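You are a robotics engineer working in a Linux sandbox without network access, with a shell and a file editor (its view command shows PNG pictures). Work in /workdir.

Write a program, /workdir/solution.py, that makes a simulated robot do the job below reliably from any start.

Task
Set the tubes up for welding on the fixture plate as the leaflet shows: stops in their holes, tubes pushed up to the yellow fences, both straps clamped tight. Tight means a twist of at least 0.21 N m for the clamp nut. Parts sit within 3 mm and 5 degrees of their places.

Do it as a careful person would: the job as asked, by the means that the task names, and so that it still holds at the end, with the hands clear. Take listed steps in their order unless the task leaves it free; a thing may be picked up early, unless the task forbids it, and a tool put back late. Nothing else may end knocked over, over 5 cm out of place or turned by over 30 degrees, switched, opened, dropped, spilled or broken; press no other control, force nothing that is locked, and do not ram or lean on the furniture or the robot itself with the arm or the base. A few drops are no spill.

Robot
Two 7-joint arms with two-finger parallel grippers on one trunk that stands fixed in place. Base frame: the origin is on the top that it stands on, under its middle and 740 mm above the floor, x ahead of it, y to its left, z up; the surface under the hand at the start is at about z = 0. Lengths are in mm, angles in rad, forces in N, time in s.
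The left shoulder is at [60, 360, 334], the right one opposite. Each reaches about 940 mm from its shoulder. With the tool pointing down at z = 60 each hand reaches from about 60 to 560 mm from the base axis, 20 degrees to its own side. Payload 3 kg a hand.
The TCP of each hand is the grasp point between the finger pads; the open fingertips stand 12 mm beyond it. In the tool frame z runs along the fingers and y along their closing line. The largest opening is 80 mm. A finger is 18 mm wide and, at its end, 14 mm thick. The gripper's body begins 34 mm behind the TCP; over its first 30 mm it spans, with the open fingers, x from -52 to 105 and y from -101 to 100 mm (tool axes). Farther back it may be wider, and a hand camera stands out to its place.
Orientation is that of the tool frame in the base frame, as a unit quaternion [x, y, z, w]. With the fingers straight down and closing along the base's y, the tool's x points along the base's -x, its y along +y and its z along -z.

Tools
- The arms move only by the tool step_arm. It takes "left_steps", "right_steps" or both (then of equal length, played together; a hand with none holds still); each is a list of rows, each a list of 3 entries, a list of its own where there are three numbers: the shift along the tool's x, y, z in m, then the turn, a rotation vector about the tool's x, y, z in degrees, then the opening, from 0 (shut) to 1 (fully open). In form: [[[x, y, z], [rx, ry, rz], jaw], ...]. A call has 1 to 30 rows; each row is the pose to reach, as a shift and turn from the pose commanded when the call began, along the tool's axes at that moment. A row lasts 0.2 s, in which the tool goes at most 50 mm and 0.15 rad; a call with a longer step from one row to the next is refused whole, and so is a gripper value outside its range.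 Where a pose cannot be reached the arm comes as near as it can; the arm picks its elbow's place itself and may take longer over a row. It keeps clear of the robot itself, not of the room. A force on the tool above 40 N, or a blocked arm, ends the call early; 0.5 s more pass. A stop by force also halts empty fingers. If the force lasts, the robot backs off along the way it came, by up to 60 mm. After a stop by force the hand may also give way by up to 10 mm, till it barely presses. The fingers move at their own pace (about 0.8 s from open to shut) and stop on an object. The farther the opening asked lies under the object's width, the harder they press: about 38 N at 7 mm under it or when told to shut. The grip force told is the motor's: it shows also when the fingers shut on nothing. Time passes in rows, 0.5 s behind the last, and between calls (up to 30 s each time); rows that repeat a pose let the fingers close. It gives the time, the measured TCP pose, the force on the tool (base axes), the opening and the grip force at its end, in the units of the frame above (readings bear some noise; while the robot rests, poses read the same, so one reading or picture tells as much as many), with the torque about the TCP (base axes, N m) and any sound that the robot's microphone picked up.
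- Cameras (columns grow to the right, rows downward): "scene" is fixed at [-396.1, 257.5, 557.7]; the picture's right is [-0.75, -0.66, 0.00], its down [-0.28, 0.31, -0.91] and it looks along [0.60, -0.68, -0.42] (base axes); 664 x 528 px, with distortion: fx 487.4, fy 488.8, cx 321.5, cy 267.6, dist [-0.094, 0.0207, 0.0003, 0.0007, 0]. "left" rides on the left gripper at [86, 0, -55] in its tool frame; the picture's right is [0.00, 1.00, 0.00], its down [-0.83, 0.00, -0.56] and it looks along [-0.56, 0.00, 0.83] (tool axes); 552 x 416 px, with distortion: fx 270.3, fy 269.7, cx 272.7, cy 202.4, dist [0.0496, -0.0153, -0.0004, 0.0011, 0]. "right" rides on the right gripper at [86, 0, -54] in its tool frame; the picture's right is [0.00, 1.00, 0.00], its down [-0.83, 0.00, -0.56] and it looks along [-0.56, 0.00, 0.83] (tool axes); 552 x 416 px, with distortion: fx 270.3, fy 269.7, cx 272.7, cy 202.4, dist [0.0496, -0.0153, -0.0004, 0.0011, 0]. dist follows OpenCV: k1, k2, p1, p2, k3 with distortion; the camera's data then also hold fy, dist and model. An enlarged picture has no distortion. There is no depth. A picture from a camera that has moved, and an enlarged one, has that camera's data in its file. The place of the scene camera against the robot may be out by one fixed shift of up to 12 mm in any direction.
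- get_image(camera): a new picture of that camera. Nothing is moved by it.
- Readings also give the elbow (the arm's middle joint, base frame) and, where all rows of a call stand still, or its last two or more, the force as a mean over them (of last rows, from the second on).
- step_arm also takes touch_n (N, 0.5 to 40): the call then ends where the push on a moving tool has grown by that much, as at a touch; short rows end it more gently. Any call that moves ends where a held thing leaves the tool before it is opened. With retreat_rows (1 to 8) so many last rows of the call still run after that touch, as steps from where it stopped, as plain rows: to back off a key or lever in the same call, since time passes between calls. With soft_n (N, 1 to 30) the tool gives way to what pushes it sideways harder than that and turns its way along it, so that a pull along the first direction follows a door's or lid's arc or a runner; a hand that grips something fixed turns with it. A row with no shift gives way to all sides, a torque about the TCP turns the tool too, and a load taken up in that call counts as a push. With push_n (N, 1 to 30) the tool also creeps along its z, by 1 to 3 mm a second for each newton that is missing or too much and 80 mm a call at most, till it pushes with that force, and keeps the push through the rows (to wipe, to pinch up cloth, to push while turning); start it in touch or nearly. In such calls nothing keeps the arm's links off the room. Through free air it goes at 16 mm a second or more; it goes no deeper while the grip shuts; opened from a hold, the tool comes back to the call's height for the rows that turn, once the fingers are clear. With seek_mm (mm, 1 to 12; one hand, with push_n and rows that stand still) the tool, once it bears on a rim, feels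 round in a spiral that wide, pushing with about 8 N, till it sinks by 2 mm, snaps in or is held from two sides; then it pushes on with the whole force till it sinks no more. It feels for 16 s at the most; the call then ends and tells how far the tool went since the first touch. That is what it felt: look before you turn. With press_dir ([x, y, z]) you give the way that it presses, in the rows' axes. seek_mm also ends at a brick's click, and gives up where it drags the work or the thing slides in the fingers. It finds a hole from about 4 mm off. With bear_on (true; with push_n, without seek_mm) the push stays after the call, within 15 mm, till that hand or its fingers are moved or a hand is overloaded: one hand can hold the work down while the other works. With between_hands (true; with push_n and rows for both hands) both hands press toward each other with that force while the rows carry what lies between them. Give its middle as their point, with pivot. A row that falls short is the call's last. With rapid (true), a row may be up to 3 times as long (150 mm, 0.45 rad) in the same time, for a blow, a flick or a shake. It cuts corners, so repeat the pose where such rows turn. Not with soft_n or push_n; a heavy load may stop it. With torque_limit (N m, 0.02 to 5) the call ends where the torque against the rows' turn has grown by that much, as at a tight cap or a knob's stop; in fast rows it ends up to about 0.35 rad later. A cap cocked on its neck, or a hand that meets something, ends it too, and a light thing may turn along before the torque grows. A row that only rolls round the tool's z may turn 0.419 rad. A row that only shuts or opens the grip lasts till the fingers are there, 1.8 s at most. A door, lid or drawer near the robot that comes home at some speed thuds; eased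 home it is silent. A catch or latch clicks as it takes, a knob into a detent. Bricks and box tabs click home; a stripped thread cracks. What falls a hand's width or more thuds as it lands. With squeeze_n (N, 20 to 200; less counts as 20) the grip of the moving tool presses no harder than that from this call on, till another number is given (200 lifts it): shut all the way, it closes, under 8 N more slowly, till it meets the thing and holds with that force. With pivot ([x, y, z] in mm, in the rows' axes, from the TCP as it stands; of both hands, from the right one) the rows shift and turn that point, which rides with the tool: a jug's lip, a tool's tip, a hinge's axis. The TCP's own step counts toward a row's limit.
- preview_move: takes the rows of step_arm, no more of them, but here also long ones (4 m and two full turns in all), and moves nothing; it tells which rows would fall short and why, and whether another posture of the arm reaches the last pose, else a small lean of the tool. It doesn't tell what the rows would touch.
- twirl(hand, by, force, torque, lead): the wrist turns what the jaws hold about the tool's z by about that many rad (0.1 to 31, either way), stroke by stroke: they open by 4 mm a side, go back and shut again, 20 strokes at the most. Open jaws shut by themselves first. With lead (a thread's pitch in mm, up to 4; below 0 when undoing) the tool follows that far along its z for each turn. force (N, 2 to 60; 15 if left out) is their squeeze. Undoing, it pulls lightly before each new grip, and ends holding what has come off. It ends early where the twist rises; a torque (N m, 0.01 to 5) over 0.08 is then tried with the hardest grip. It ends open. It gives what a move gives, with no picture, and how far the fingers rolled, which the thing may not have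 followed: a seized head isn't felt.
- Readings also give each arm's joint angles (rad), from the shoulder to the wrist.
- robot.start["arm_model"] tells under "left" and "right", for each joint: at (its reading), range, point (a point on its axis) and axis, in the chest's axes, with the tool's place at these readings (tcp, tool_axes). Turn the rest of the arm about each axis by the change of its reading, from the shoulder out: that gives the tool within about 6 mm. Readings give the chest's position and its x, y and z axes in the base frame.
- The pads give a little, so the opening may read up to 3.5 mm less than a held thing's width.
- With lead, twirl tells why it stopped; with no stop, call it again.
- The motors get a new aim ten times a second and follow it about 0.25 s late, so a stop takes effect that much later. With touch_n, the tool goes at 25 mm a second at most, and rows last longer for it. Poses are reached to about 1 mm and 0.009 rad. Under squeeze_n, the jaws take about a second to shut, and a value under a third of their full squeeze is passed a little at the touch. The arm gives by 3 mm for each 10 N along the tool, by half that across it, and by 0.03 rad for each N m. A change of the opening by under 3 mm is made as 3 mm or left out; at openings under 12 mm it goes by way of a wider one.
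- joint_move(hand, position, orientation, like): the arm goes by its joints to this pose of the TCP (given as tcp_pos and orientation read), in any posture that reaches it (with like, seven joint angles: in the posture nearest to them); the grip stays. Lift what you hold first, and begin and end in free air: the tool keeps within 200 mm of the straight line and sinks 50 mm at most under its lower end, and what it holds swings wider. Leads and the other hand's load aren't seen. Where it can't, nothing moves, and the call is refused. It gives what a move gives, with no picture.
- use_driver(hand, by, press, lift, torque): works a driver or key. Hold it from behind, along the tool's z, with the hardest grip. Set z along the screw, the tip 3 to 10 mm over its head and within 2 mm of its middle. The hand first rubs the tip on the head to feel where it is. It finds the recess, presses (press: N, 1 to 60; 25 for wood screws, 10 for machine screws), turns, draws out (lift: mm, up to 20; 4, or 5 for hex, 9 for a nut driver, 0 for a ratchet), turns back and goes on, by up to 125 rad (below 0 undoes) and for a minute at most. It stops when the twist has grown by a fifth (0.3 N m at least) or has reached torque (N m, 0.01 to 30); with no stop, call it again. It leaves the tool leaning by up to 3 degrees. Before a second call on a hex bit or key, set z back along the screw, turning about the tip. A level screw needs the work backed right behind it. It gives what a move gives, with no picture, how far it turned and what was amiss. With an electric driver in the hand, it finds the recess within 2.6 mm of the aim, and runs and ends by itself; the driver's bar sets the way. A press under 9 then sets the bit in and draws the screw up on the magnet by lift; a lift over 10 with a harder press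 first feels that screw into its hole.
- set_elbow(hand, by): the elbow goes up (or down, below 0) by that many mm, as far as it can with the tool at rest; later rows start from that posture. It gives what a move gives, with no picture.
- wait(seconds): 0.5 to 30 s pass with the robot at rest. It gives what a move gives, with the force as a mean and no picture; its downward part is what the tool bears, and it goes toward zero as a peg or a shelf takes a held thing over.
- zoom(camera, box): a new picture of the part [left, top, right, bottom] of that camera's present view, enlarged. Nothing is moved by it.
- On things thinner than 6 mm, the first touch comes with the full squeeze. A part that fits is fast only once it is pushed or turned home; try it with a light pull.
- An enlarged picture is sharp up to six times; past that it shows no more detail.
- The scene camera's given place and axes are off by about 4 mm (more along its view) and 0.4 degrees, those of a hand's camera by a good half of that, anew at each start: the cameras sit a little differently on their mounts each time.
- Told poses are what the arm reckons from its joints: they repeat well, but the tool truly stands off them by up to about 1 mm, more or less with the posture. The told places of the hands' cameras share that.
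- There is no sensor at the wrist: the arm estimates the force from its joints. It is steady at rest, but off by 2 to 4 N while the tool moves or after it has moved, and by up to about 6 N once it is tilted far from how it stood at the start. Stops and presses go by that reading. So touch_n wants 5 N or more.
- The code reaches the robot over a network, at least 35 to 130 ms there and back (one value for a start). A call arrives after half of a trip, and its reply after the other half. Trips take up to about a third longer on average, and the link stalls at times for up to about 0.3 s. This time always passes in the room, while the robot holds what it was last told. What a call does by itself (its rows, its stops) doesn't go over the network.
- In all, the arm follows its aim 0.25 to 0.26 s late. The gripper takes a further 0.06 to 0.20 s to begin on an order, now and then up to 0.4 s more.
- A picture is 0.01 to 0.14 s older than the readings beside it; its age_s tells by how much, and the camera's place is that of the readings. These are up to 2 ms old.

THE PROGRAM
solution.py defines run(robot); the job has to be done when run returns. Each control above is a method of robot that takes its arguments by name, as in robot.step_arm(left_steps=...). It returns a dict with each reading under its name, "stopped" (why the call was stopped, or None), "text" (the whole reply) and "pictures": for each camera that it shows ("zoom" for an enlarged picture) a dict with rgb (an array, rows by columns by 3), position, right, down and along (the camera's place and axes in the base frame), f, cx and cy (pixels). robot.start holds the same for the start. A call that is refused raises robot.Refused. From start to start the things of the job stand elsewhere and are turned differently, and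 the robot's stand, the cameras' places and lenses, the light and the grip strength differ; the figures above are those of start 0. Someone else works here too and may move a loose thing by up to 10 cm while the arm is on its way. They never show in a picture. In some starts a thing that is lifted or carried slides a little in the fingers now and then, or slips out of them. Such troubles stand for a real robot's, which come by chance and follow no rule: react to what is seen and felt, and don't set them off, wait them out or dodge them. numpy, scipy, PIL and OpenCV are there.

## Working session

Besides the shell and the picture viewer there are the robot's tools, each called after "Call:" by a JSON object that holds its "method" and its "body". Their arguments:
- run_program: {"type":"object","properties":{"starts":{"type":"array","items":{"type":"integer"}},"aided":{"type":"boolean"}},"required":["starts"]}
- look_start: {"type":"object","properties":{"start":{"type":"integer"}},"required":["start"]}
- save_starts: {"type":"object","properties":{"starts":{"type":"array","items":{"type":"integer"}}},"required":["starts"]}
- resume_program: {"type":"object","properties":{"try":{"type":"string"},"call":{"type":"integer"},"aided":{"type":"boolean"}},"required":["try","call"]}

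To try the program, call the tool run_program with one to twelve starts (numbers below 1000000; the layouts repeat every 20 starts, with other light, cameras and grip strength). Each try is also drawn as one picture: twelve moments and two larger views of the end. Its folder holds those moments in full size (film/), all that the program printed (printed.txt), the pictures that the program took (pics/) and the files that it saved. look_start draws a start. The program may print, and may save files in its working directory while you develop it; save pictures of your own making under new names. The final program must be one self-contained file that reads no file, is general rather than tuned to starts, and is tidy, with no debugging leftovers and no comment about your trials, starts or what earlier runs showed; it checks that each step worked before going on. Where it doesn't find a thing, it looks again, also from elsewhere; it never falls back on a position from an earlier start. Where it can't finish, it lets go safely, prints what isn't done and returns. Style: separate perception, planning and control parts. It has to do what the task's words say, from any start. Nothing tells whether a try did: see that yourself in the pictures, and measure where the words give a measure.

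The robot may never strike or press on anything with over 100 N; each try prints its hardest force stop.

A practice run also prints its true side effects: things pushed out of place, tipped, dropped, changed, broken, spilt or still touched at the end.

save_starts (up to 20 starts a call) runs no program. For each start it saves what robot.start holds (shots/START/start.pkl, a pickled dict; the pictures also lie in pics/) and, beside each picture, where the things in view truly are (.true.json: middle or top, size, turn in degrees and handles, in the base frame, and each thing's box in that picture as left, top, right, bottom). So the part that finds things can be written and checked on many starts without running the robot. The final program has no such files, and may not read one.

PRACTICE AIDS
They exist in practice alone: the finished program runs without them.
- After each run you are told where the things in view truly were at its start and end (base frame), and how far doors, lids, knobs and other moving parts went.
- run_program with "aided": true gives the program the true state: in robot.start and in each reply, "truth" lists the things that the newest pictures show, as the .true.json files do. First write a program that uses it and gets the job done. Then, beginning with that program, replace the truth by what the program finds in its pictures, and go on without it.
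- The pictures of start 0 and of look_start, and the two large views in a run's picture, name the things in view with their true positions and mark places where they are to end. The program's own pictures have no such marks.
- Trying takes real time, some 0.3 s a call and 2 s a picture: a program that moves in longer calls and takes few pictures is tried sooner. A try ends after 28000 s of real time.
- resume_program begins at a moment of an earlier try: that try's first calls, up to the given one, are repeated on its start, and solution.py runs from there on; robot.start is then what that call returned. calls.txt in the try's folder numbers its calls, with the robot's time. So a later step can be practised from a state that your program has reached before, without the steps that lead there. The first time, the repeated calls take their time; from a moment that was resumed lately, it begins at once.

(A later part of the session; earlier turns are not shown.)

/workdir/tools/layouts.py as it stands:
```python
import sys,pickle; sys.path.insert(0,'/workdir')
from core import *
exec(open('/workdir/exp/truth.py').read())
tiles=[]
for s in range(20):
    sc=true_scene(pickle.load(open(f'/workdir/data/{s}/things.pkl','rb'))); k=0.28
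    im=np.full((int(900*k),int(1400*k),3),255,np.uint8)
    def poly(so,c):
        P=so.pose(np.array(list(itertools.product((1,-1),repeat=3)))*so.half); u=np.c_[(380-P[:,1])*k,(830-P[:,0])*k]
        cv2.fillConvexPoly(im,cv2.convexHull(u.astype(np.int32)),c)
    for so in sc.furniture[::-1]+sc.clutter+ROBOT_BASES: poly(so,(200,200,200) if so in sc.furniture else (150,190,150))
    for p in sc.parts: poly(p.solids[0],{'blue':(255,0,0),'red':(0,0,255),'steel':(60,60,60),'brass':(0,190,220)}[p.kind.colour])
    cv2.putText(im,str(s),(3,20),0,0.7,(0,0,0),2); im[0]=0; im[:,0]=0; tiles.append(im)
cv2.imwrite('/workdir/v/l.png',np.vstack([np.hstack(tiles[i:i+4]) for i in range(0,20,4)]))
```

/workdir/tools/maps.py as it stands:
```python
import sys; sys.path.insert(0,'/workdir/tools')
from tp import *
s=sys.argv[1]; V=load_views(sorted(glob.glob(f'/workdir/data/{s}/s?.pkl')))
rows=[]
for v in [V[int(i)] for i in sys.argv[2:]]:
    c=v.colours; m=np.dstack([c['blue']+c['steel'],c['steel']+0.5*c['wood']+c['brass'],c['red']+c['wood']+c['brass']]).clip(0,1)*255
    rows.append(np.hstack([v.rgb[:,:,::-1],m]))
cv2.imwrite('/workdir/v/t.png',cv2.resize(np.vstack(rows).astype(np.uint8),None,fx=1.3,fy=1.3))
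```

Call:
{"method": "run_program", "body": {"starts": [0,1,2,3,4,5,6,7,8,9], "aided": true}}

```text
start 0: the program crashed; ended at 7 s after 3 calls; force stops 0; side effects: none; picture: runs/015_start0/film.png
truly, at the start (base frame, mm): long tube middle [454.0, -92.0, 13.0], turned 9.0 degrees; long tube middle [318.0, -186.0, 13.0], turned 1.0 degrees; short tube middle [191.0, -261.0, 13.0], turned -8.0 degrees; short tube middle [404.0, -257.0, 13.0], turned -177.0 degrees; short tube middle [515.0, -806.0, 13.0], turned 179.0 degrees; round stop middle [87.0, -527.0, 17.0], turned -150.0 degrees; round stop middle [168.0, -803.0, 17.0], turned -122.0 degrees; round stop middle [37.0, -731.0, 17.0], turned -91.0 degrees; round stop middle [163.0, -556.0, 17.0], turned -136.0 degrees; round stop middle [93.0, -780.0, 17.0], turned 41.0 degrees; round stop middle [68.0, -592.0, 17.0], turned -51.0 degrees; clamp strap middle [458.0, -704.0, 6.0], turned -85.0 degrees; clamp strap middle [415.0, -752.0, 6.0], turned -92.0 degrees; clamp nut middle [491.0, -436.0, 6.0], turned -119.0 degrees; clamp nut middle [472.0, -543.0, 6.0], turned 152.0 degrees; stop block middle [260.0, -765.0, 9.0], turned -90.0 degrees
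truly, at the end (base frame, mm): long tube middle [454.0, -92.0, 13.0], turned 9.0 degrees; long tube middle [318.0, -186.0, 13.0], turned 1.0 degrees; short tube middle [191.0, -261.0, 13.0], turned -8.0 degrees; short tube middle [404.0, -257.0, 13.0], turned -177.0 degrees; short tube middle [515.0, -806.0, 13.0], turned 179.0 degrees; round stop middle [87.0, -527.0, 17.0], turned -150.0 degrees; round stop middle [168.0, -803.0, 17.0], turned -122.0 degrees; round stop middle [37.0, -731.0, 17.0], turned -91.0 degrees; round stop middle [163.0, -556.0, 17.0], turned -136.0 degrees; round stop middle [93.0, -780.0, 17.0], turned 41.0 degrees; round stop middle [68.0, -592.0, 17.0], turned -51.0 degrees; clamp strap middle [458.0, -704.0, 6.0], turned -85.0 degrees; clamp strap middle [415.0, -752.0, 6.0], turned -92.0 degrees; clamp nut middle [491.0, -436.0, 6.0], turned -119.0 degrees; clamp nut middle [472.0, -543.0, 6.0], turned 152.0 degrees; upturned stool frame middle [335.0, 315.0, 60.0], turned -90.0 degrees
Traceback (most recent call last):
  File "solution.py", line 1534, in run
    V=[shot('s',(300,-400,0),480,(0,),(30,),tall+wall_solids(bench))]
       ~~~~^^^^^^^^^^^^^^^^^^^^^^^^^^^^^^^^^^^^^^^^^^^^^^^^^^^^^^^^^
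  File "solution.py", line 1527, in shot
    print(tag,np.array(point),'clock',d['clock'],'cost %.1f'%st.cost,H.joints)
                                      ~^^^^^^^^^
KeyError: 'clock'

start 1: the program crashed; ended at 6 s after 3 calls; force stops 0; side effects: none; picture: runs/015_start1/film.png
truly, at the start (base frame, mm): long tube middle [525.0, -3.0, 13.0], turned -178.0 degrees; long tube middle [365.0, -60.0, 13.0], turned 0.0 degrees; short tube middle [184.0, -111.0, 13.0], turned -179.0 degrees; short tube middle [371.0, -148.0, 13.0], turned -24.0 degrees; short tube middle [398.0, -722.0, 13.0], turned -36.0 degrees; round stop middle [381.0, -640.0, 17.0], turned 90.0 degrees; round stop middle [291.0, -769.0, 17.0], turned 176.0 degrees; round stop middle [475.0, -364.0, 17.0], turned 6.0 degrees; round stop middle [340.0, -574.0, 12.0], turned 2.0 degrees; clamp strap middle [425.0, -601.0, 6.0], turned -89.0 degrees; clamp strap middle [502.0, -648.0, 6.0], turned -89.0 degrees; clamp nut middle [464.0, -277.0, 6.0], turned -140.0 degrees; clamp nut middle [471.0, -506.0, 6.0], turned 43.0 degrees; rubber glide middle [486.0, 94.0, 6.0], turned -90.0 degrees; rubber glide middle [414.0, 94.0, 6.0], turned -90.0 degrees; welding leaflet middle [632.0, -348.0, 133.0], turned -89.0 degrees
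truly, at the end (base frame, mm): long tube middle [525.0, -3.0, 13.0], turned -178.0 degrees; long tube middle [365.0, -60.0, 13.0], turned 0.0 degrees; short tube middle [184.0, -111.0, 13.0], turned -179.0 degrees; short tube middle [371.0, -148.0, 13.0], turned -24.0 degrees; short tube middle [398.0, -722.0, 13.0], turned -36.0 degrees; round stop middle [381.0, -640.0, 17.0], turned 90.0 degrees; round stop middle [82.0, -707.0, 17.0], turned -3.0 degrees; round stop middle [291.0, -769.0, 17.0], turned 176.0 degrees; round stop middle [475.0, -364.0, 17.0], turned 6.0 degrees; round stop middle [340.0, -574.0, 12.0], turned 2.0 degrees; round stop middle [97.0, -564.0, 17.0], turned 12.0 degrees; clamp strap middle [425.0, -601.0, 6.0], turned -89.0 degrees; clamp strap middle [502.0, -648.0, 6.0], turned -89.0 degrees; clamp nut middle [464.0, -277.0, 6.0], turned -140.0 degrees; clamp nut middle [471.0, -506.0, 6.0], turned 43.0 degrees; upturned stool frame middle [335.0, 415.0, 60.0], turned -90.0 degrees
Traceback (most recent call last):
  File "solution.py", line 1534, in run
    V=[shot('s',(300,-400,0),480,(0,),(30,),tall+wall_solids(bench))]
       ~~~~^^^^^^^^^^^^^^^^^^^^^^^^^^^^^^^^^^^^^^^^^^^^^^^^^^^^^^^^^
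  File "solution.py", line 1527, in shot
    print(tag,np.array(point),'clock',d['clock'],'cost %.1f'%st.cost,H.joints)
                                      ~^^^^^^^^^
KeyError: 'clock'

start 2: the program crashed; ended at 7 s after 3 calls; force stops 0; side effects: none; picture: runs/015_start2/film.png
truly, at the start (base frame, mm): long tube middle [398.0, 6.0, 13.0], turned -172.0 degrees; long tube middle [372.0, -67.0, 13.0], turned -1.0 degrees; short tube middle [381.0, -138.0, 13.0], turned 23.0 degrees; short tube middle [474.0, -362.0, 13.0], turned 75.0 degrees; round stop middle [347.0, -645.0, 17.0], turned -121.0 degrees; round stop middle [421.0, -598.0, 17.0], turned -136.0 degrees; round stop middle [341.0, -706.0, 17.0], turned -163.0 degrees; round stop middle [368.0, -578.0, 17.0], turned 43.0 degrees; clamp strap middle [414.0, -768.0, 6.0], turned -90.0 degrees; clamp strap middle [571.0, -646.0, 6.0], turned -93.0 degrees; clamp nut middle [469.0, -586.0, 6.0], turned -179.0 degrees; clamp nut middle [487.0, -503.0, 6.0], turned -128.0 degrees; rubber glide middle [486.0, 94.0, 6.0], turned -90.0 degrees; welding leaflet middle [638.0, -360.0, 133.0], turned -89.0 degrees; rubber glide middle [414.0, 94.0, 6.0], turned -90.0 degrees; rubber glide middle [486.0, 166.0, 6.0], turned -90.0 degrees
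truly, at the end (base frame, mm): long tube middle [398.0, 6.0, 13.0], turned -172.0 degrees; long tube middle [372.0, -67.0, 13.0], turned -1.0 degrees; short tube middle [381.0, -138.0, 13.0], turned 23.0 degrees; short tube middle [474.0, -362.0, 13.0], turned 75.0 degrees; short tube middle [99.0, -694.0, 13.0], turned 82.0 degrees; round stop middle [347.0, -645.0, 17.0], turned -121.0 degrees; round stop middle [421.0, -598.0, 17.0], turned -136.0 degrees; round stop middle [341.0, -706.0, 17.0], turned -163.0 degrees; round stop middle [368.0, -578.0, 17.0], turned 43.0 degrees; round stop middle [164.0, -726.0, 17.0], turned 57.0 degrees; round stop middle [131.0, -444.0, 17.0], turned 119.0 degrees; clamp strap middle [414.0, -768.0, 6.0], turned -90.0 degrees; clamp strap middle [571.0, -646.0, 6.0], turned -93.0 degrees; clamp nut middle [469.0, -586.0, 6.0], turned -179.0 degrees; clamp nut middle [487.0, -503.0, 6.0], turned -128.0 degrees; upturned stool frame middle [335.0, 415.0, 60.0], turned -90.0 degrees
Traceback (most recent call last):
  File "solution.py", line 1534, in run
    V=[shot('s',(300,-400,0),480,(0,),(30,),tall+wall_solids(bench))]
       ~~~~^^^^^^^^^^^^^^^^^^^^^^^^^^^^^^^^^^^^^^^^^^^^^^^^^^^^^^^^^
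  File "solution.py", line 1527, in shot
    print(tag,np.array(point),'clock',d['clock'],'cost %.1f'%st.cost,H.joints)
                                      ~^^^^^^^^^
KeyError: 'clock'

start 3: the program crashed; ended at 7 s after 3 calls; force stops 0; side effects: none; picture: runs/015_start3/film.png
truly, at the start (base frame, mm): long tube middle [443.0, 79.0, 13.0], turned -2.0 degrees; long tube middle [472.0, -50.0, 13.0], turned -7.0 degrees; short tube middle [158.0, -92.0, 13.0], turned -14.0 degrees; short tube middle [493.0, -260.0, 13.0], turned 69.0 degrees; round stop middle [450.0, -452.0, 17.0], turned 46.0 degrees; clamp strap middle [439.0, -554.0, 6.0], turned -91.0 degrees; clamp strap middle [411.0, -603.0, 6.0], turned -89.0 degrees; clamp nut middle [490.0, -681.0, 6.0], turned 6.0 degrees; clamp nut middle [506.0, -503.0, 6.0], turned 158.0 degrees; welding leaflet middle [645.0, -382.0, 133.0], turned -89.0 degrees; rubber glide middle [486.0, 144.0, 6.0], turned -90.0 degrees; rubber glide middle [414.0, 144.0, 6.0], turned -90.0 degrees; knurled foot middle [331.0, 144.0, 24.0], turned -90.0 degrees
truly, at the end (base frame, mm): long tube middle [443.0, 79.0, 13.0], turned -2.0 degrees; long tube middle [472.0, -50.0, 13.0], turned -7.0 degrees; short tube middle [158.0, -92.0, 13.0], turned -14.0 degrees; short tube middle [493.0, -260.0, 13.0], turned 69.0 degrees; short tube middle [370.0, -725.0, 13.0], turned -176.0 degrees; round stop middle [143.0, -596.0, 17.0], turned -161.0 degrees; round stop middle [99.0, -710.0, 17.0], turned -94.0 degrees; round stop middle [170.0, -652.0, 17.0], turned 163.0 degrees; round stop middle [169.0, -373.0, 17.0], turned 69.0 degrees; round stop middle [450.0, -452.0, 17.0], turned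 46.0 degrees; round stop middle [81.0, -465.0, 17.0], turned 82.0 degrees; clamp strap middle [439.0, -554.0, 6.0], turned -91.0 degrees; clamp strap middle [411.0, -603.0, 6.0], turned -89.0 degrees; clamp nut middle [490.0, -681.0, 6.0], turned 6.0 degrees; clamp nut middle [506.0, -503.0, 6.0], turned 158.0 degrees; upturned stool frame middle [335.0, 465.0, 60.0], turned -90.0 degrees
Traceback (most recent call last):
  File "solution.py", line 1534, in run
    V=[shot('s',(300,-400,0),480,(0,),(30,),tall+wall_solids(bench))]
       ~~~~^^^^^^^^^^^^^^^^^^^^^^^^^^^^^^^^^^^^^^^^^^^^^^^^^^^^^^^^^
  File "solution.py", line 1527, in shot
    print(tag,np.array(point),'clock',d['clock'],'cost %.1f'%st.cost,H.joints)
                                      ~^^^^^^^^^
KeyError: 'clock'

start 4: the program crashed; ended at 6 s after 3 calls; force stops 0; side effects: none; picture: runs/015_start4/film.png
truly, at the start (base frame, mm): long tube middle [341.0, -199.0, 13.0], turned -5.0 degrees; long tube middle [365.0, -260.0, 13.0], turned 0.0 degrees; short tube middle [297.0, -352.0, 13.0], turned 8.0 degrees; short tube middle [484.0, -421.0, 13.0], turned -94.0 degrees; short tube middle [478.0, -823.0, 13.0], turned 9.0 degrees; round stop middle [165.0, -470.0, 17.0], turned 124.0 degrees; round stop middle [442.0, -677.0, 17.0], turned -75.0 degrees; round stop middle [583.0, -907.0, 17.0], turned 21.0 degrees; round stop middle [100.0, -530.0, 17.0], turned 119.0 degrees; round stop middle [96.0, -789.0, 17.0], turned -29.0 degrees; round stop middle [418.0, -982.0, 17.0], turned 156.0 degrees; clamp strap middle [266.0, -755.0, 6.0], turned -90.0 degrees; clamp strap middle [93.0, -656.0, 6.0], turned 12.0 degrees; clamp nut middle [448.0, -323.0, 6.0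], turned -10.0 degrees; clamp nut middle [490.0, -581.0, 6.0], turned 43.0 degrees; rubber glide middle [486.0, -34.0, 6.0], turned -90.0 degrees
truly, at the end (base frame, mm): long tube middle [341.0, -199.0, 13.0], turned -5.0 degrees; long tube middle [365.0, -260.0, 13.0], turned 0.0 degrees; short tube middle [297.0, -352.0, 13.0], turned 8.0 degrees; short tube middle [484.0, -421.0, 13.0], turned -94.0 degrees; short tube middle [478.0, -823.0, 13.0], turned 9.0 degrees; round stop middle [165.0, -470.0, 17.0], turned 124.0 degrees; round stop middle [442.0, -677.0, 17.0], turned -75.0 degrees; round stop middle [583.0, -907.0, 17.0], turned 21.0 degrees; round stop middle [100.0, -530.0, 17.0], turned 119.0 degrees; round stop middle [96.0, -789.0, 17.0], turned -29.0 degrees; round stop middle [418.0, -982.0, 17.0], turned 156.0 degrees; clamp strap middle [266.0, -755.0, 6.0], turned -90.0 degrees; clamp strap middle [93.0, -656.0, 6.0], turned 12.0 degrees; clamp nut middle [448.0, -323.0, 6.0], turned -10.0 degrees; clamp nut middle [490.0, -581.0, 6.0], turned 43.0 degrees; upturned stool frame middle [335.0, 215.0, 60.0], turned -90.0 degrees
Traceback (most recent call last):
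  File "solution.py", line 1534, in run
    V=[shot('s',(300,-400,0),480,(0,),(30,),tall+wall_solids(bench))]
       ~~~~^^^^^^^^^^^^^^^^^^^^^^^^^^^^^^^^^^^^^^^^^^^^^^^^^^^^^^^^^
  File "solution.py", line 1527, in shot
    print(tag,np.array(point),'clock',d['clock'],'cost %.1f'%st.cost,H.joints)
                                      ~^^^^^^^^^
KeyError: 'clock'

start 5: the program crashed; ended at 7 s after 3 calls; force stops 0; side effects: none; picture: runs/015_start5/film.png
truly, at the start (base frame, mm): long tube middle [383.0, 13.0, 13.0], turned -10.0 degrees; long tube middle [358.0, -63.0, 13.0], turned -1.0 degrees; short tube middle [238.0, -151.0, 13.0], turned -134.0 degrees; short tube middle [475.0, -175.0, 13.0], turned 97.0 degrees; short tube middle [485.0, -751.0, 13.0], turned -12.0 degrees; round stop middle [419.0, -557.0, 17.0], turned 118.0 degrees; round stop middle [388.0, -687.0, 17.0], turned -84.0 degrees; round stop middle [364.0, -755.0, 17.0], turned -86.0 degrees; round stop middle [502.0, -364.0, 17.0], turned 5.0 degrees; clamp strap middle [423.0, -602.0, 6.0], turned -91.0 degrees; clamp strap middle [417.0, -647.0, 6.0], turned -90.0 degrees; clamp nut middle [479.0, -534.0, 6.0], turned 158.0 degrees; clamp nut middle [488.0, -287.0, 6.0], turned 33.0 degrees; welding leaflet middle [639.0, -357.0, 133.0], turned -92.0 degrees; stop block middle [260.0, -665.0, 9.0], turned -90.0 degrees; rubber glide middle [486.0, 94.0, 6.0], turned -90.0 degrees
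truly, at the end (base frame, mm): long tube middle [383.0, 13.0, 13.0], turned -10.0 degrees; long tube middle [358.0, -63.0, 13.0], turned -1.0 degrees; short tube middle [238.0, -151.0, 13.0], turned -134.0 degrees; short tube middle [475.0, -175.0, 13.0], turned 97.0 degrees; short tube middle [485.0, -751.0, 13.0], turned -12.0 degrees; round stop middle [419.0, -557.0, 17.0], turned 118.0 degrees; round stop middle [388.0, -687.0, 17.0], turned -84.0 degrees; round stop middle [364.0, -755.0, 17.0], turned -86.0 degrees; round stop middle [129.0, -555.0, 17.0], turned -55.0 degrees; round stop middle [502.0, -364.0, 17.0], turned 5.0 degrees; round stop middle [144.0, -495.0, 17.0], turned -89.0 degrees; clamp strap middle [423.0, -602.0, 6.0], turned -91.0 degrees; clamp strap middle [417.0, -647.0, 6.0], turned -90.0 degrees; clamp nut middle [479.0, -534.0, 6.0], turned 158.0 degrees; clamp nut middle [488.0, -287.0, 6.0], turned 33.0 degrees; upturned stool frame middle [335.0, 415.0, 60.0], turned -90.0 degrees
Traceback (most recent call last):
  File "solution.py", line 1534, in run
    V=[shot('s',(300,-400,0),480,(0,),(30,),tall+wall_solids(bench))]
       ~~~~^^^^^^^^^^^^^^^^^^^^^^^^^^^^^^^^^^^^^^^^^^^^^^^^^^^^^^^^^
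  File "solution.py", line 1527, in shot
    print(tag,np.array(point),'clock',d['clock'],'cost %.1f'%st.cost,H.joints)
                                      ~^^^^^^^^^
KeyError: 'clock'

start 6: the program crashed; ended at 6 s after 3 calls; force stops 0; side effects: none; picture: runs/015_start6/film.png
truly, at the start (base frame, mm): long tube middle [308.0, -92.0, 13.0], turned -5.0 degrees; long tube middle [277.0, -167.0, 13.0], turned -176.0 degrees; short tube middle [343.0, -259.0, 13.0], turned 145.0 degrees; short tube middle [477.0, -391.0, 13.0], turned 56.0 degrees; round stop middle [560.0, -742.0, 17.0], turned 32.0 degrees; round stop middle [335.0, -711.0, 17.0], turned 22.0 degrees; round stop middle [221.0, -881.0, 17.0], turned -41.0 degrees; round stop middle [499.0, -692.0, 17.0], turned -125.0 degrees; round stop middle [398.0, -711.0, 17.0], turned -71.0 degrees; clamp strap middle [445.0, -634.0, 6.0], turned -1.0 degrees; clamp strap middle [438.0, -824.0, 6.0], turned -71.0 degrees; clamp nut middle [495.0, -494.0, 6.0], turned 4.0 degrees; clamp nut middle [508.0, -628.0, 6.0], turned 115.0 degrees; rubber glide middle [486.0, -6.0, 6.0], turned -90.0 degrees; welding leaflet middle [639.0, -460.0, 133.0], turned -90.0 degrees; rubber glide middle [486.0, 66.0, 6.0], turned -90.0 degrees
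truly, at the end (base frame, mm): long tube middle [308.0, -92.0, 13.0], turned -5.0 degrees; long tube middle [277.0, -167.0, 13.0], turned -176.0 degrees; short tube middle [343.0, -259.0, 13.0], turned 145.0 degrees; short tube middle [477.0, -391.0, 13.0], turned 56.0 degrees; short tube middle [110.0, -775.0, 13.0], turned 142.0 degrees; round stop middle [560.0, -742.0, 17.0], turned 32.0 degrees; round stop middle [335.0, -711.0, 17.0], turned 22.0 degrees; round stop middle [221.0, -881.0, 17.0], turned -41.0 degrees; round stop middle [499.0, -692.0, 17.0], turned -125.0 degrees; round stop middle [398.0, -711.0, 17.0], turned -71.0 degrees; round stop middle [151.0, -484.0, 17.0], turned -16.0 degrees; clamp strap middle [445.0, -634.0, 6.0], turned -1.0 degrees; clamp strap middle [438.0, -824.0, 6.0], turned -71.0 degrees; clamp nut middle [495.0, -494.0, 6.0], turned 4.0 degrees; clamp nut middle [508.0, -628.0, 6.0], turned 115.0 degrees; upturned stool frame middle [335.0, 315.0, 60.0], turned -90.0 degrees
Traceback (most recent call last):
  File "solution.py", line 1534, in run
    V=[shot('s',(300,-400,0),480,(0,),(30,),tall+wall_solids(bench))]
       ~~~~^^^^^^^^^^^^^^^^^^^^^^^^^^^^^^^^^^^^^^^^^^^^^^^^^^^^^^^^^
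  File "solution.py", line 1527, in shot
    print(tag,np.array(point),'clock',d['clock'],'cost %.1f'%st.cost,H.joints)
                                      ~^^^^^^^^^
KeyError: 'clock'

start 7: the program crashed; ended at 6 s after 3 calls; force stops 0; side effects: none; picture: runs/015_start7/film.png
truly, at the start (base frame, mm): long tube middle [503.0, -107.0, 13.0], turned 5.0 degrees; long tube middle [512.0, -182.0, 13.0], turned -2.0 degrees; short tube middle [331.0, -258.0, 13.0], turned 3.0 degrees; short tube middle [405.0, -820.0, 13.0], turned 0.0 degrees; round stop middle [173.0, -469.0, 17.0], turned -62.0 degrees; round stop middle [145.0, -665.0, 17.0], turned -79.0 degrees; round stop middle [398.0, -868.0, 17.0], turned -49.0 degrees; round stop middle [127.0, -572.0, 17.0], turned -104.0 degrees; round stop middle [349.0, -754.0, 17.0], turned -69.0 degrees; round stop middle [67.0, -673.0, 17.0], turned -101.0 degrees; clamp strap middle [418.0, -665.0, 6.0], turned -86.0 degrees; clamp strap middle [520.0, -758.0, 6.0], turned -85.0 degrees; clamp nut middle [475.0, -535.0, 6.0], turned -29.0 degrees; clamp nut middle [479.0, -461.0, 6.0], turned 23.0 degrees; stop block middle [260.0, -765.0, 9.0], turned -90.0 degrees; rubber glide middle [486.0, -6.0, 6.0], turned -90.0 degrees
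truly, at the end (base frame, mm): long tube middle [503.0, -107.0, 13.0], turned 5.0 degrees; long tube middle [512.0, -182.0, 13.0], turned -2.0 degrees; short tube middle [207.0, -166.0, 13.0], turned 67.0 degrees; short tube middle [331.0, -258.0, 13.0], turned 3.0 degrees; short tube middle [405.0, -820.0, 13.0], turned 0.0 degrees; round stop middle [173.0, -469.0, 17.0], turned -62.0 degrees; round stop middle [145.0, -665.0, 17.0], turned -79.0 degrees; round stop middle [398.0, -868.0, 17.0], turned -49.0 degrees; round stop middle [127.0, -572.0, 17.0], turned -104.0 degrees; round stop middle [349.0, -754.0, 17.0], turned -69.0 degrees; round stop middle [67.0, -673.0, 17.0], turned -101.0 degrees; clamp strap middle [418.0, -665.0, 6.0], turned -86.0 degrees; clamp strap middle [520.0, -758.0, 6.0], turned -85.0 degrees; clamp nut middle [475.0, -535.0, 6.0], turned -29.0 degrees; clamp nut middle [479.0, -461.0, 6.0], turned 23.0 degrees; upturned stool frame middle [335.0, 315.0, 60.0], turned -90.0 degrees
Traceback (most recent call last):
  File "solution.py", line 1534, in run
    V=[shot('s',(300,-400,0),480,(0,),(30,),tall+wall_solids(bench))]
       ~~~~^^^^^^^^^^^^^^^^^^^^^^^^^^^^^^^^^^^^^^^^^^^^^^^^^^^^^^^^^
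  File "solution.py", line 1527, in shot
    print(tag,np.array(point),'clock',d['clock'],'cost %.1f'%st.cost,H.joints)
                                      ~^^^^^^^^^
KeyError: 'clock'

start 8: the program crashed; ended at 7 s after 3 calls; force stops 0; side effects: none; picture: runs/015_start8/film.png
truly, at the start (base frame, mm): long tube middle [274.0, -77.0, 13.0], turned -4.0 degrees; long tube middle [424.0, -150.0, 13.0], turned -1.0 degrees; short tube middle [203.0, -201.0, 13.0], turned -8.0 degrees; short tube middle [476.0, -257.0, 13.0], turned -90.0 degrees; short tube middle [517.0, -815.0, 13.0], turned 176.0 degrees; round stop middle [468.0, -653.0, 17.0], turned 28.0 degrees; round stop middle [125.0, -576.0, 17.0], turned -82.0 degrees; round stop middle [112.0, -798.0, 17.0], turned -98.0 degrees; round stop middle [96.0, -621.0, 17.0], turned -3.0 degrees; round stop middle [159.0, -690.0, 17.0], turned 73.0 degrees; clamp strap middle [472.0, -713.0, 6.0], turned -87.0 degrees; clamp strap middle [412.0, -763.0, 6.0], turned -92.0 degrees; clamp nut middle [310.0, -255.0, 6.0], turned -17.0 degrees; rubber glide middle [486.0, -6.0, 6.0], turned -90.0 degrees; rubber glide middle [486.0, 66.0, 6.0], turned -90.0 degrees; rubber glide middle [414.0, -6.0, 6.0], turned -90.0 degrees
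truly, at the end (base frame, mm): long tube middle [274.0, -77.0, 13.0], turned -4.0 degrees; long tube middle [424.0, -150.0, 13.0], turned -1.0 degrees; short tube middle [203.0, -201.0, 13.0], turned -8.0 degrees; short tube middle [476.0, -257.0, 13.0], turned -90.0 degrees; short tube middle [517.0, -815.0, 13.0], turned 176.0 degrees; round stop middle [437.0, -503.0, 17.0], turned -78.0 degrees; round stop middle [125.0, -576.0, 17.0], turned -82.0 degrees; round stop middle [112.0, -798.0, 17.0], turned -98.0 degrees; round stop middle [96.0, -621.0, 17.0], turned -3.0 degrees; round stop middle [159.0, -690.0, 17.0], turned 73.0 degrees; clamp strap middle [472.0, -713.0, 6.0], turned -87.0 degrees; clamp strap middle [412.0, -763.0, 6.0], turned -92.0 degrees; clamp nut middle [310.0, -255.0, 6.0], turned -17.0 degrees; clamp nut middle [450.0, -563.0, 6.0], turned -80.0 degrees; upturned stool frame middle [335.0, 315.0, 60.0], turned -90.0 degrees; welding leaflet middle [624.0, -459.0, 133.0], turned -87.0 degrees
Traceback (most recent call last):
  File "solution.py", line 1534, in run
    V=[shot('s',(300,-400,0),480,(0,),(30,),tall+wall_solids(bench))]
       ~~~~^^^^^^^^^^^^^^^^^^^^^^^^^^^^^^^^^^^^^^^^^^^^^^^^^^^^^^^^^
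  File "solution.py", line 1527, in shot
    print(tag,np.array(point),'clock',d['clock'],'cost %.1f'%st.cost,H.joints)
                                      ~^^^^^^^^^
KeyError: 'clock'

start 9: the program crashed; ended at 7 s after 3 calls; force stops 0; side effects: none; picture: runs/015_start9/film.png
truly, at the start (base frame, mm): long tube middle [557.0, -107.0, 13.0], turned 180.0 degrees; long tube middle [370.0, -154.0, 13.0], turned -1.0 degrees; short tube middle [247.0, -250.0, 13.0], turned -36.0 degrees; short tube middle [468.0, -286.0, 13.0], turned 89.0 degrees; short tube middle [68.0, -589.0, 13.0], turned -111.0 degrees; round stop middle [165.0, -483.0, 17.0], turned 49.0 degrees; round stop middle [81.0, -729.0, 17.0], turned 127.0 degrees; round stop middle [23.0, -763.0, 17.0], turned -98.0 degrees; round stop middle [106.0, -461.0, 17.0], turned -175.0 degrees; round stop middle [448.0, -754.0, 17.0], turned -128.0 degrees; round stop middle [206.0, -658.0, 17.0], turned 21.0 degrees; clamp strap middle [558.0, -759.0, 6.0], turned -46.0 degrees; clamp strap middle [439.0, -654.0, 6.0], turned -88.0 degrees; clamp nut middle [363.0, -771.0, 6.0], turned -110.0 degrees; clamp nut middle [497.0, -608.0, 6.0], turned 85.0 degrees; rubber glide middle [486.0, -6.0, 6.0], turned -90.0 degrees
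truly, at the end (base frame, mm): long tube middle [557.0, -107.0, 13.0], turned 180.0 degrees; long tube middle [370.0, -154.0, 13.0], turned -1.0 degrees; short tube middle [247.0, -250.0, 13.0], turned -36.0 degrees; short tube middle [468.0, -286.0, 13.0], turned 89.0 degrees; short tube middle [68.0, -589.0, 13.0], turned -111.0 degrees; round stop middle [165.0, -483.0, 17.0], turned 49.0 degrees; round stop middle [81.0, -729.0, 17.0], turned 127.0 degrees; round stop middle [23.0, -763.0, 17.0], turned -98.0 degrees; round stop middle [106.0, -461.0, 17.0], turned -175.0 degrees; round stop middle [448.0, -754.0, 17.0], turned -128.0 degrees; round stop middle [206.0, -658.0, 17.0], turned 21.0 degrees; clamp strap middle [558.0, -759.0, 6.0], turned -46.0 degrees; clamp strap middle [439.0, -654.0, 6.0], turned -88.0 degrees; clamp nut middle [363.0, -771.0, 6.0], turned -110.0 degrees; clamp nut middle [497.0, -608.0, 6.0], turned 85.0 degrees; upturned stool frame middle [335.0, 315.0, 60.0], turned -90.0 degrees
Traceback (most recent call last):
  File "solution.py", line 1534, in run
    V=[shot('s',(300,-400,0),480,(0,),(30,),tall+wall_solids(bench))]
       ~~~~^^^^^^^^^^^^^^^^^^^^^^^^^^^^^^^^^^^^^^^^^^^^^^^^^^^^^^^^^
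  File "solution.py", line 1527, in shot
    print(tag,np.array(point),'clock',d['clock'],'cost %.1f'%st.cost,H.joints)
                                      ~^^^^^^^^^
KeyError: 'clock'
```

```bash
cd /workdir; sed -i "s/d\['clock'\]/H.reply['clock']/" exp/collect.py; ./build.sh exp/common.py exp/collect.py
```

```text
(no output)
```

Call:
{"method": "run_program", "body": {"starts": [3]}}

```text
start 3: the program ran to its end; ended at 62 s after 36 calls; force stops 0; side effects: none; picture: runs/016_start3/film.png
truly, at the start (base frame, mm): long tube middle [443.0, 79.0, 13.0], turned -2.0 degrees; long tube middle [472.0, -50.0, 13.0], turned -7.0 degrees; short tube middle [158.0, -92.0, 13.0], turned -14.0 degrees; short tube middle [493.0, -260.0, 13.0], turned 69.0 degrees; round stop middle [450.0, -452.0, 17.0], turned 46.0 degrees; clamp strap middle [439.0, -554.0, 6.0], turned -91.0 degrees; clamp strap middle [411.0, -603.0, 6.0], turned -89.0 degrees; clamp nut middle [490.0, -681.0, 6.0], turned 6.0 degrees; clamp nut middle [506.0, -503.0, 6.0], turned 158.0 degrees; welding leaflet middle [645.0, -382.0, 133.0], turned -89.0 degrees; rubber glide middle [486.0, 144.0, 6.0], turned -90.0 degrees; rubber glide middle [414.0, 144.0, 6.0], turned -90.0 degrees; knurled foot middle [331.0, 144.0, 24.0], turned -90.0 degrees
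truly, at the end (base frame, mm): long tube middle [443.0, 79.0, 13.0], turned -2.0 degrees; long tube middle [472.0, -50.0, 13.0], turned -7.0 degrees; short tube middle [158.0, -92.0, 13.0], turned -14.0 degrees; short tube middle [493.0, -260.0, 13.0], turned 69.0 degrees; short tube middle [370.0, -725.0, 13.0], turned -176.0 degrees; round stop middle [143.0, -596.0, 17.0], turned -161.0 degrees; round stop middle [169.0, -373.0, 17.0], turned 69.0 degrees; round stop middle [450.0, -452.0, 17.0], turned 46.0 degrees; round stop middle [81.0, -465.0, 17.0], turned 82.0 degrees; clamp strap middle [439.0, -554.0, 6.0], turned -91.0 degrees; clamp strap middle [411.0, -603.0, 6.0], turned -89.0 degrees; clamp nut middle [490.0, -681.0, 6.0], turned 6.0 degrees; stop block middle [260.0, -615.0, 9.0], turned -90.0 degrees; welding leaflet middle [645.0, -382.0, 133.0], turned -89.0 degrees; upturned stool frame middle [335.0, 465.0, 60.0], turned -90.0 degrees; feet leaflet middle [629.0, 465.0, 133.0], turned -90.0 degrees
s [ 300 -400    0] clock 6.7 cost 0.1 [-0.05 -0.6  -0.05  2.46 -0.07  1.8  -0.08]
plate [ 360.64 -216.66   20.  ]
((np.float64(-30.0), np.float64(558.0)), (np.float64(-744.0), np.float64(82.0)))
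s [ 280. -554.    0.] clock 8.4 cost 0.0 [-0.33 -0.36 -0.13  2.38 -0.28  1.67 -0.39]
((np.float64(-36.0), np.float64(684.0)), (np.float64(-744.0), np.float64(82.0)))
s [ 520.   -326.58    0.  ] clock 13.6 cost 0.2 [ 0.16 -0.67 -0.11  2.84 -0.27  0.38 -2.86]
((np.float64(-36.0), np.float64(746.0)), (np.float64(-744.0), np.float64(108.0)))
s [ 556. -574.    0.] clock 15.8 cost 0.1 [ 0.34 -0.51 -0.83  2.58 -0.21  0.4  -3.49]
s [556.    73.42   0.  ] clock 19.0 cost 0.1 [ 1.21  0.07 -0.38  2.06 -0.65  0.7  -1.88]
s [240.    73.42   0.  ] clock 24.6 cost 0.1 [0.54 0.01 0.38 2.   0.46 1.53 0.81]
c [ 310.47 -341.59   20.  ] clock 27.8 cost 0.7 [ 0.   -0.09  0.21  2.76 -0.16  0.98 -0.19]
c [ 310.47 -341.59   20.  ] clock 36.3 cost 0.3 [ 1.23  0.21 -1.39  2.68 -2.66 -0.47  0.98]
c [ 310.47 -341.59   20.  ] clock 43.9 cost 0.2 [ 1.44  0.12 -1.45  2.72 -2.86 -0.43 -3.42]
c [ 310.47 -341.59   20.  ] clock 46.9 cost 0.3 [ 1.3   0.17 -1.26  2.66 -2.77 -0.46 -1.87]
c [ 310.47 -341.59   20.  ] clock 56.9 cost 0.5 [ 0.12 -0.33 -0.83  2.88  0.48  1.1   0.6 ]
c [ 310.47 -341.59   20.  ] clock 62.0 cost 0.1 [ 0.33 -0.34 -0.01  2.92  2.7  -0.26  0.72]
```

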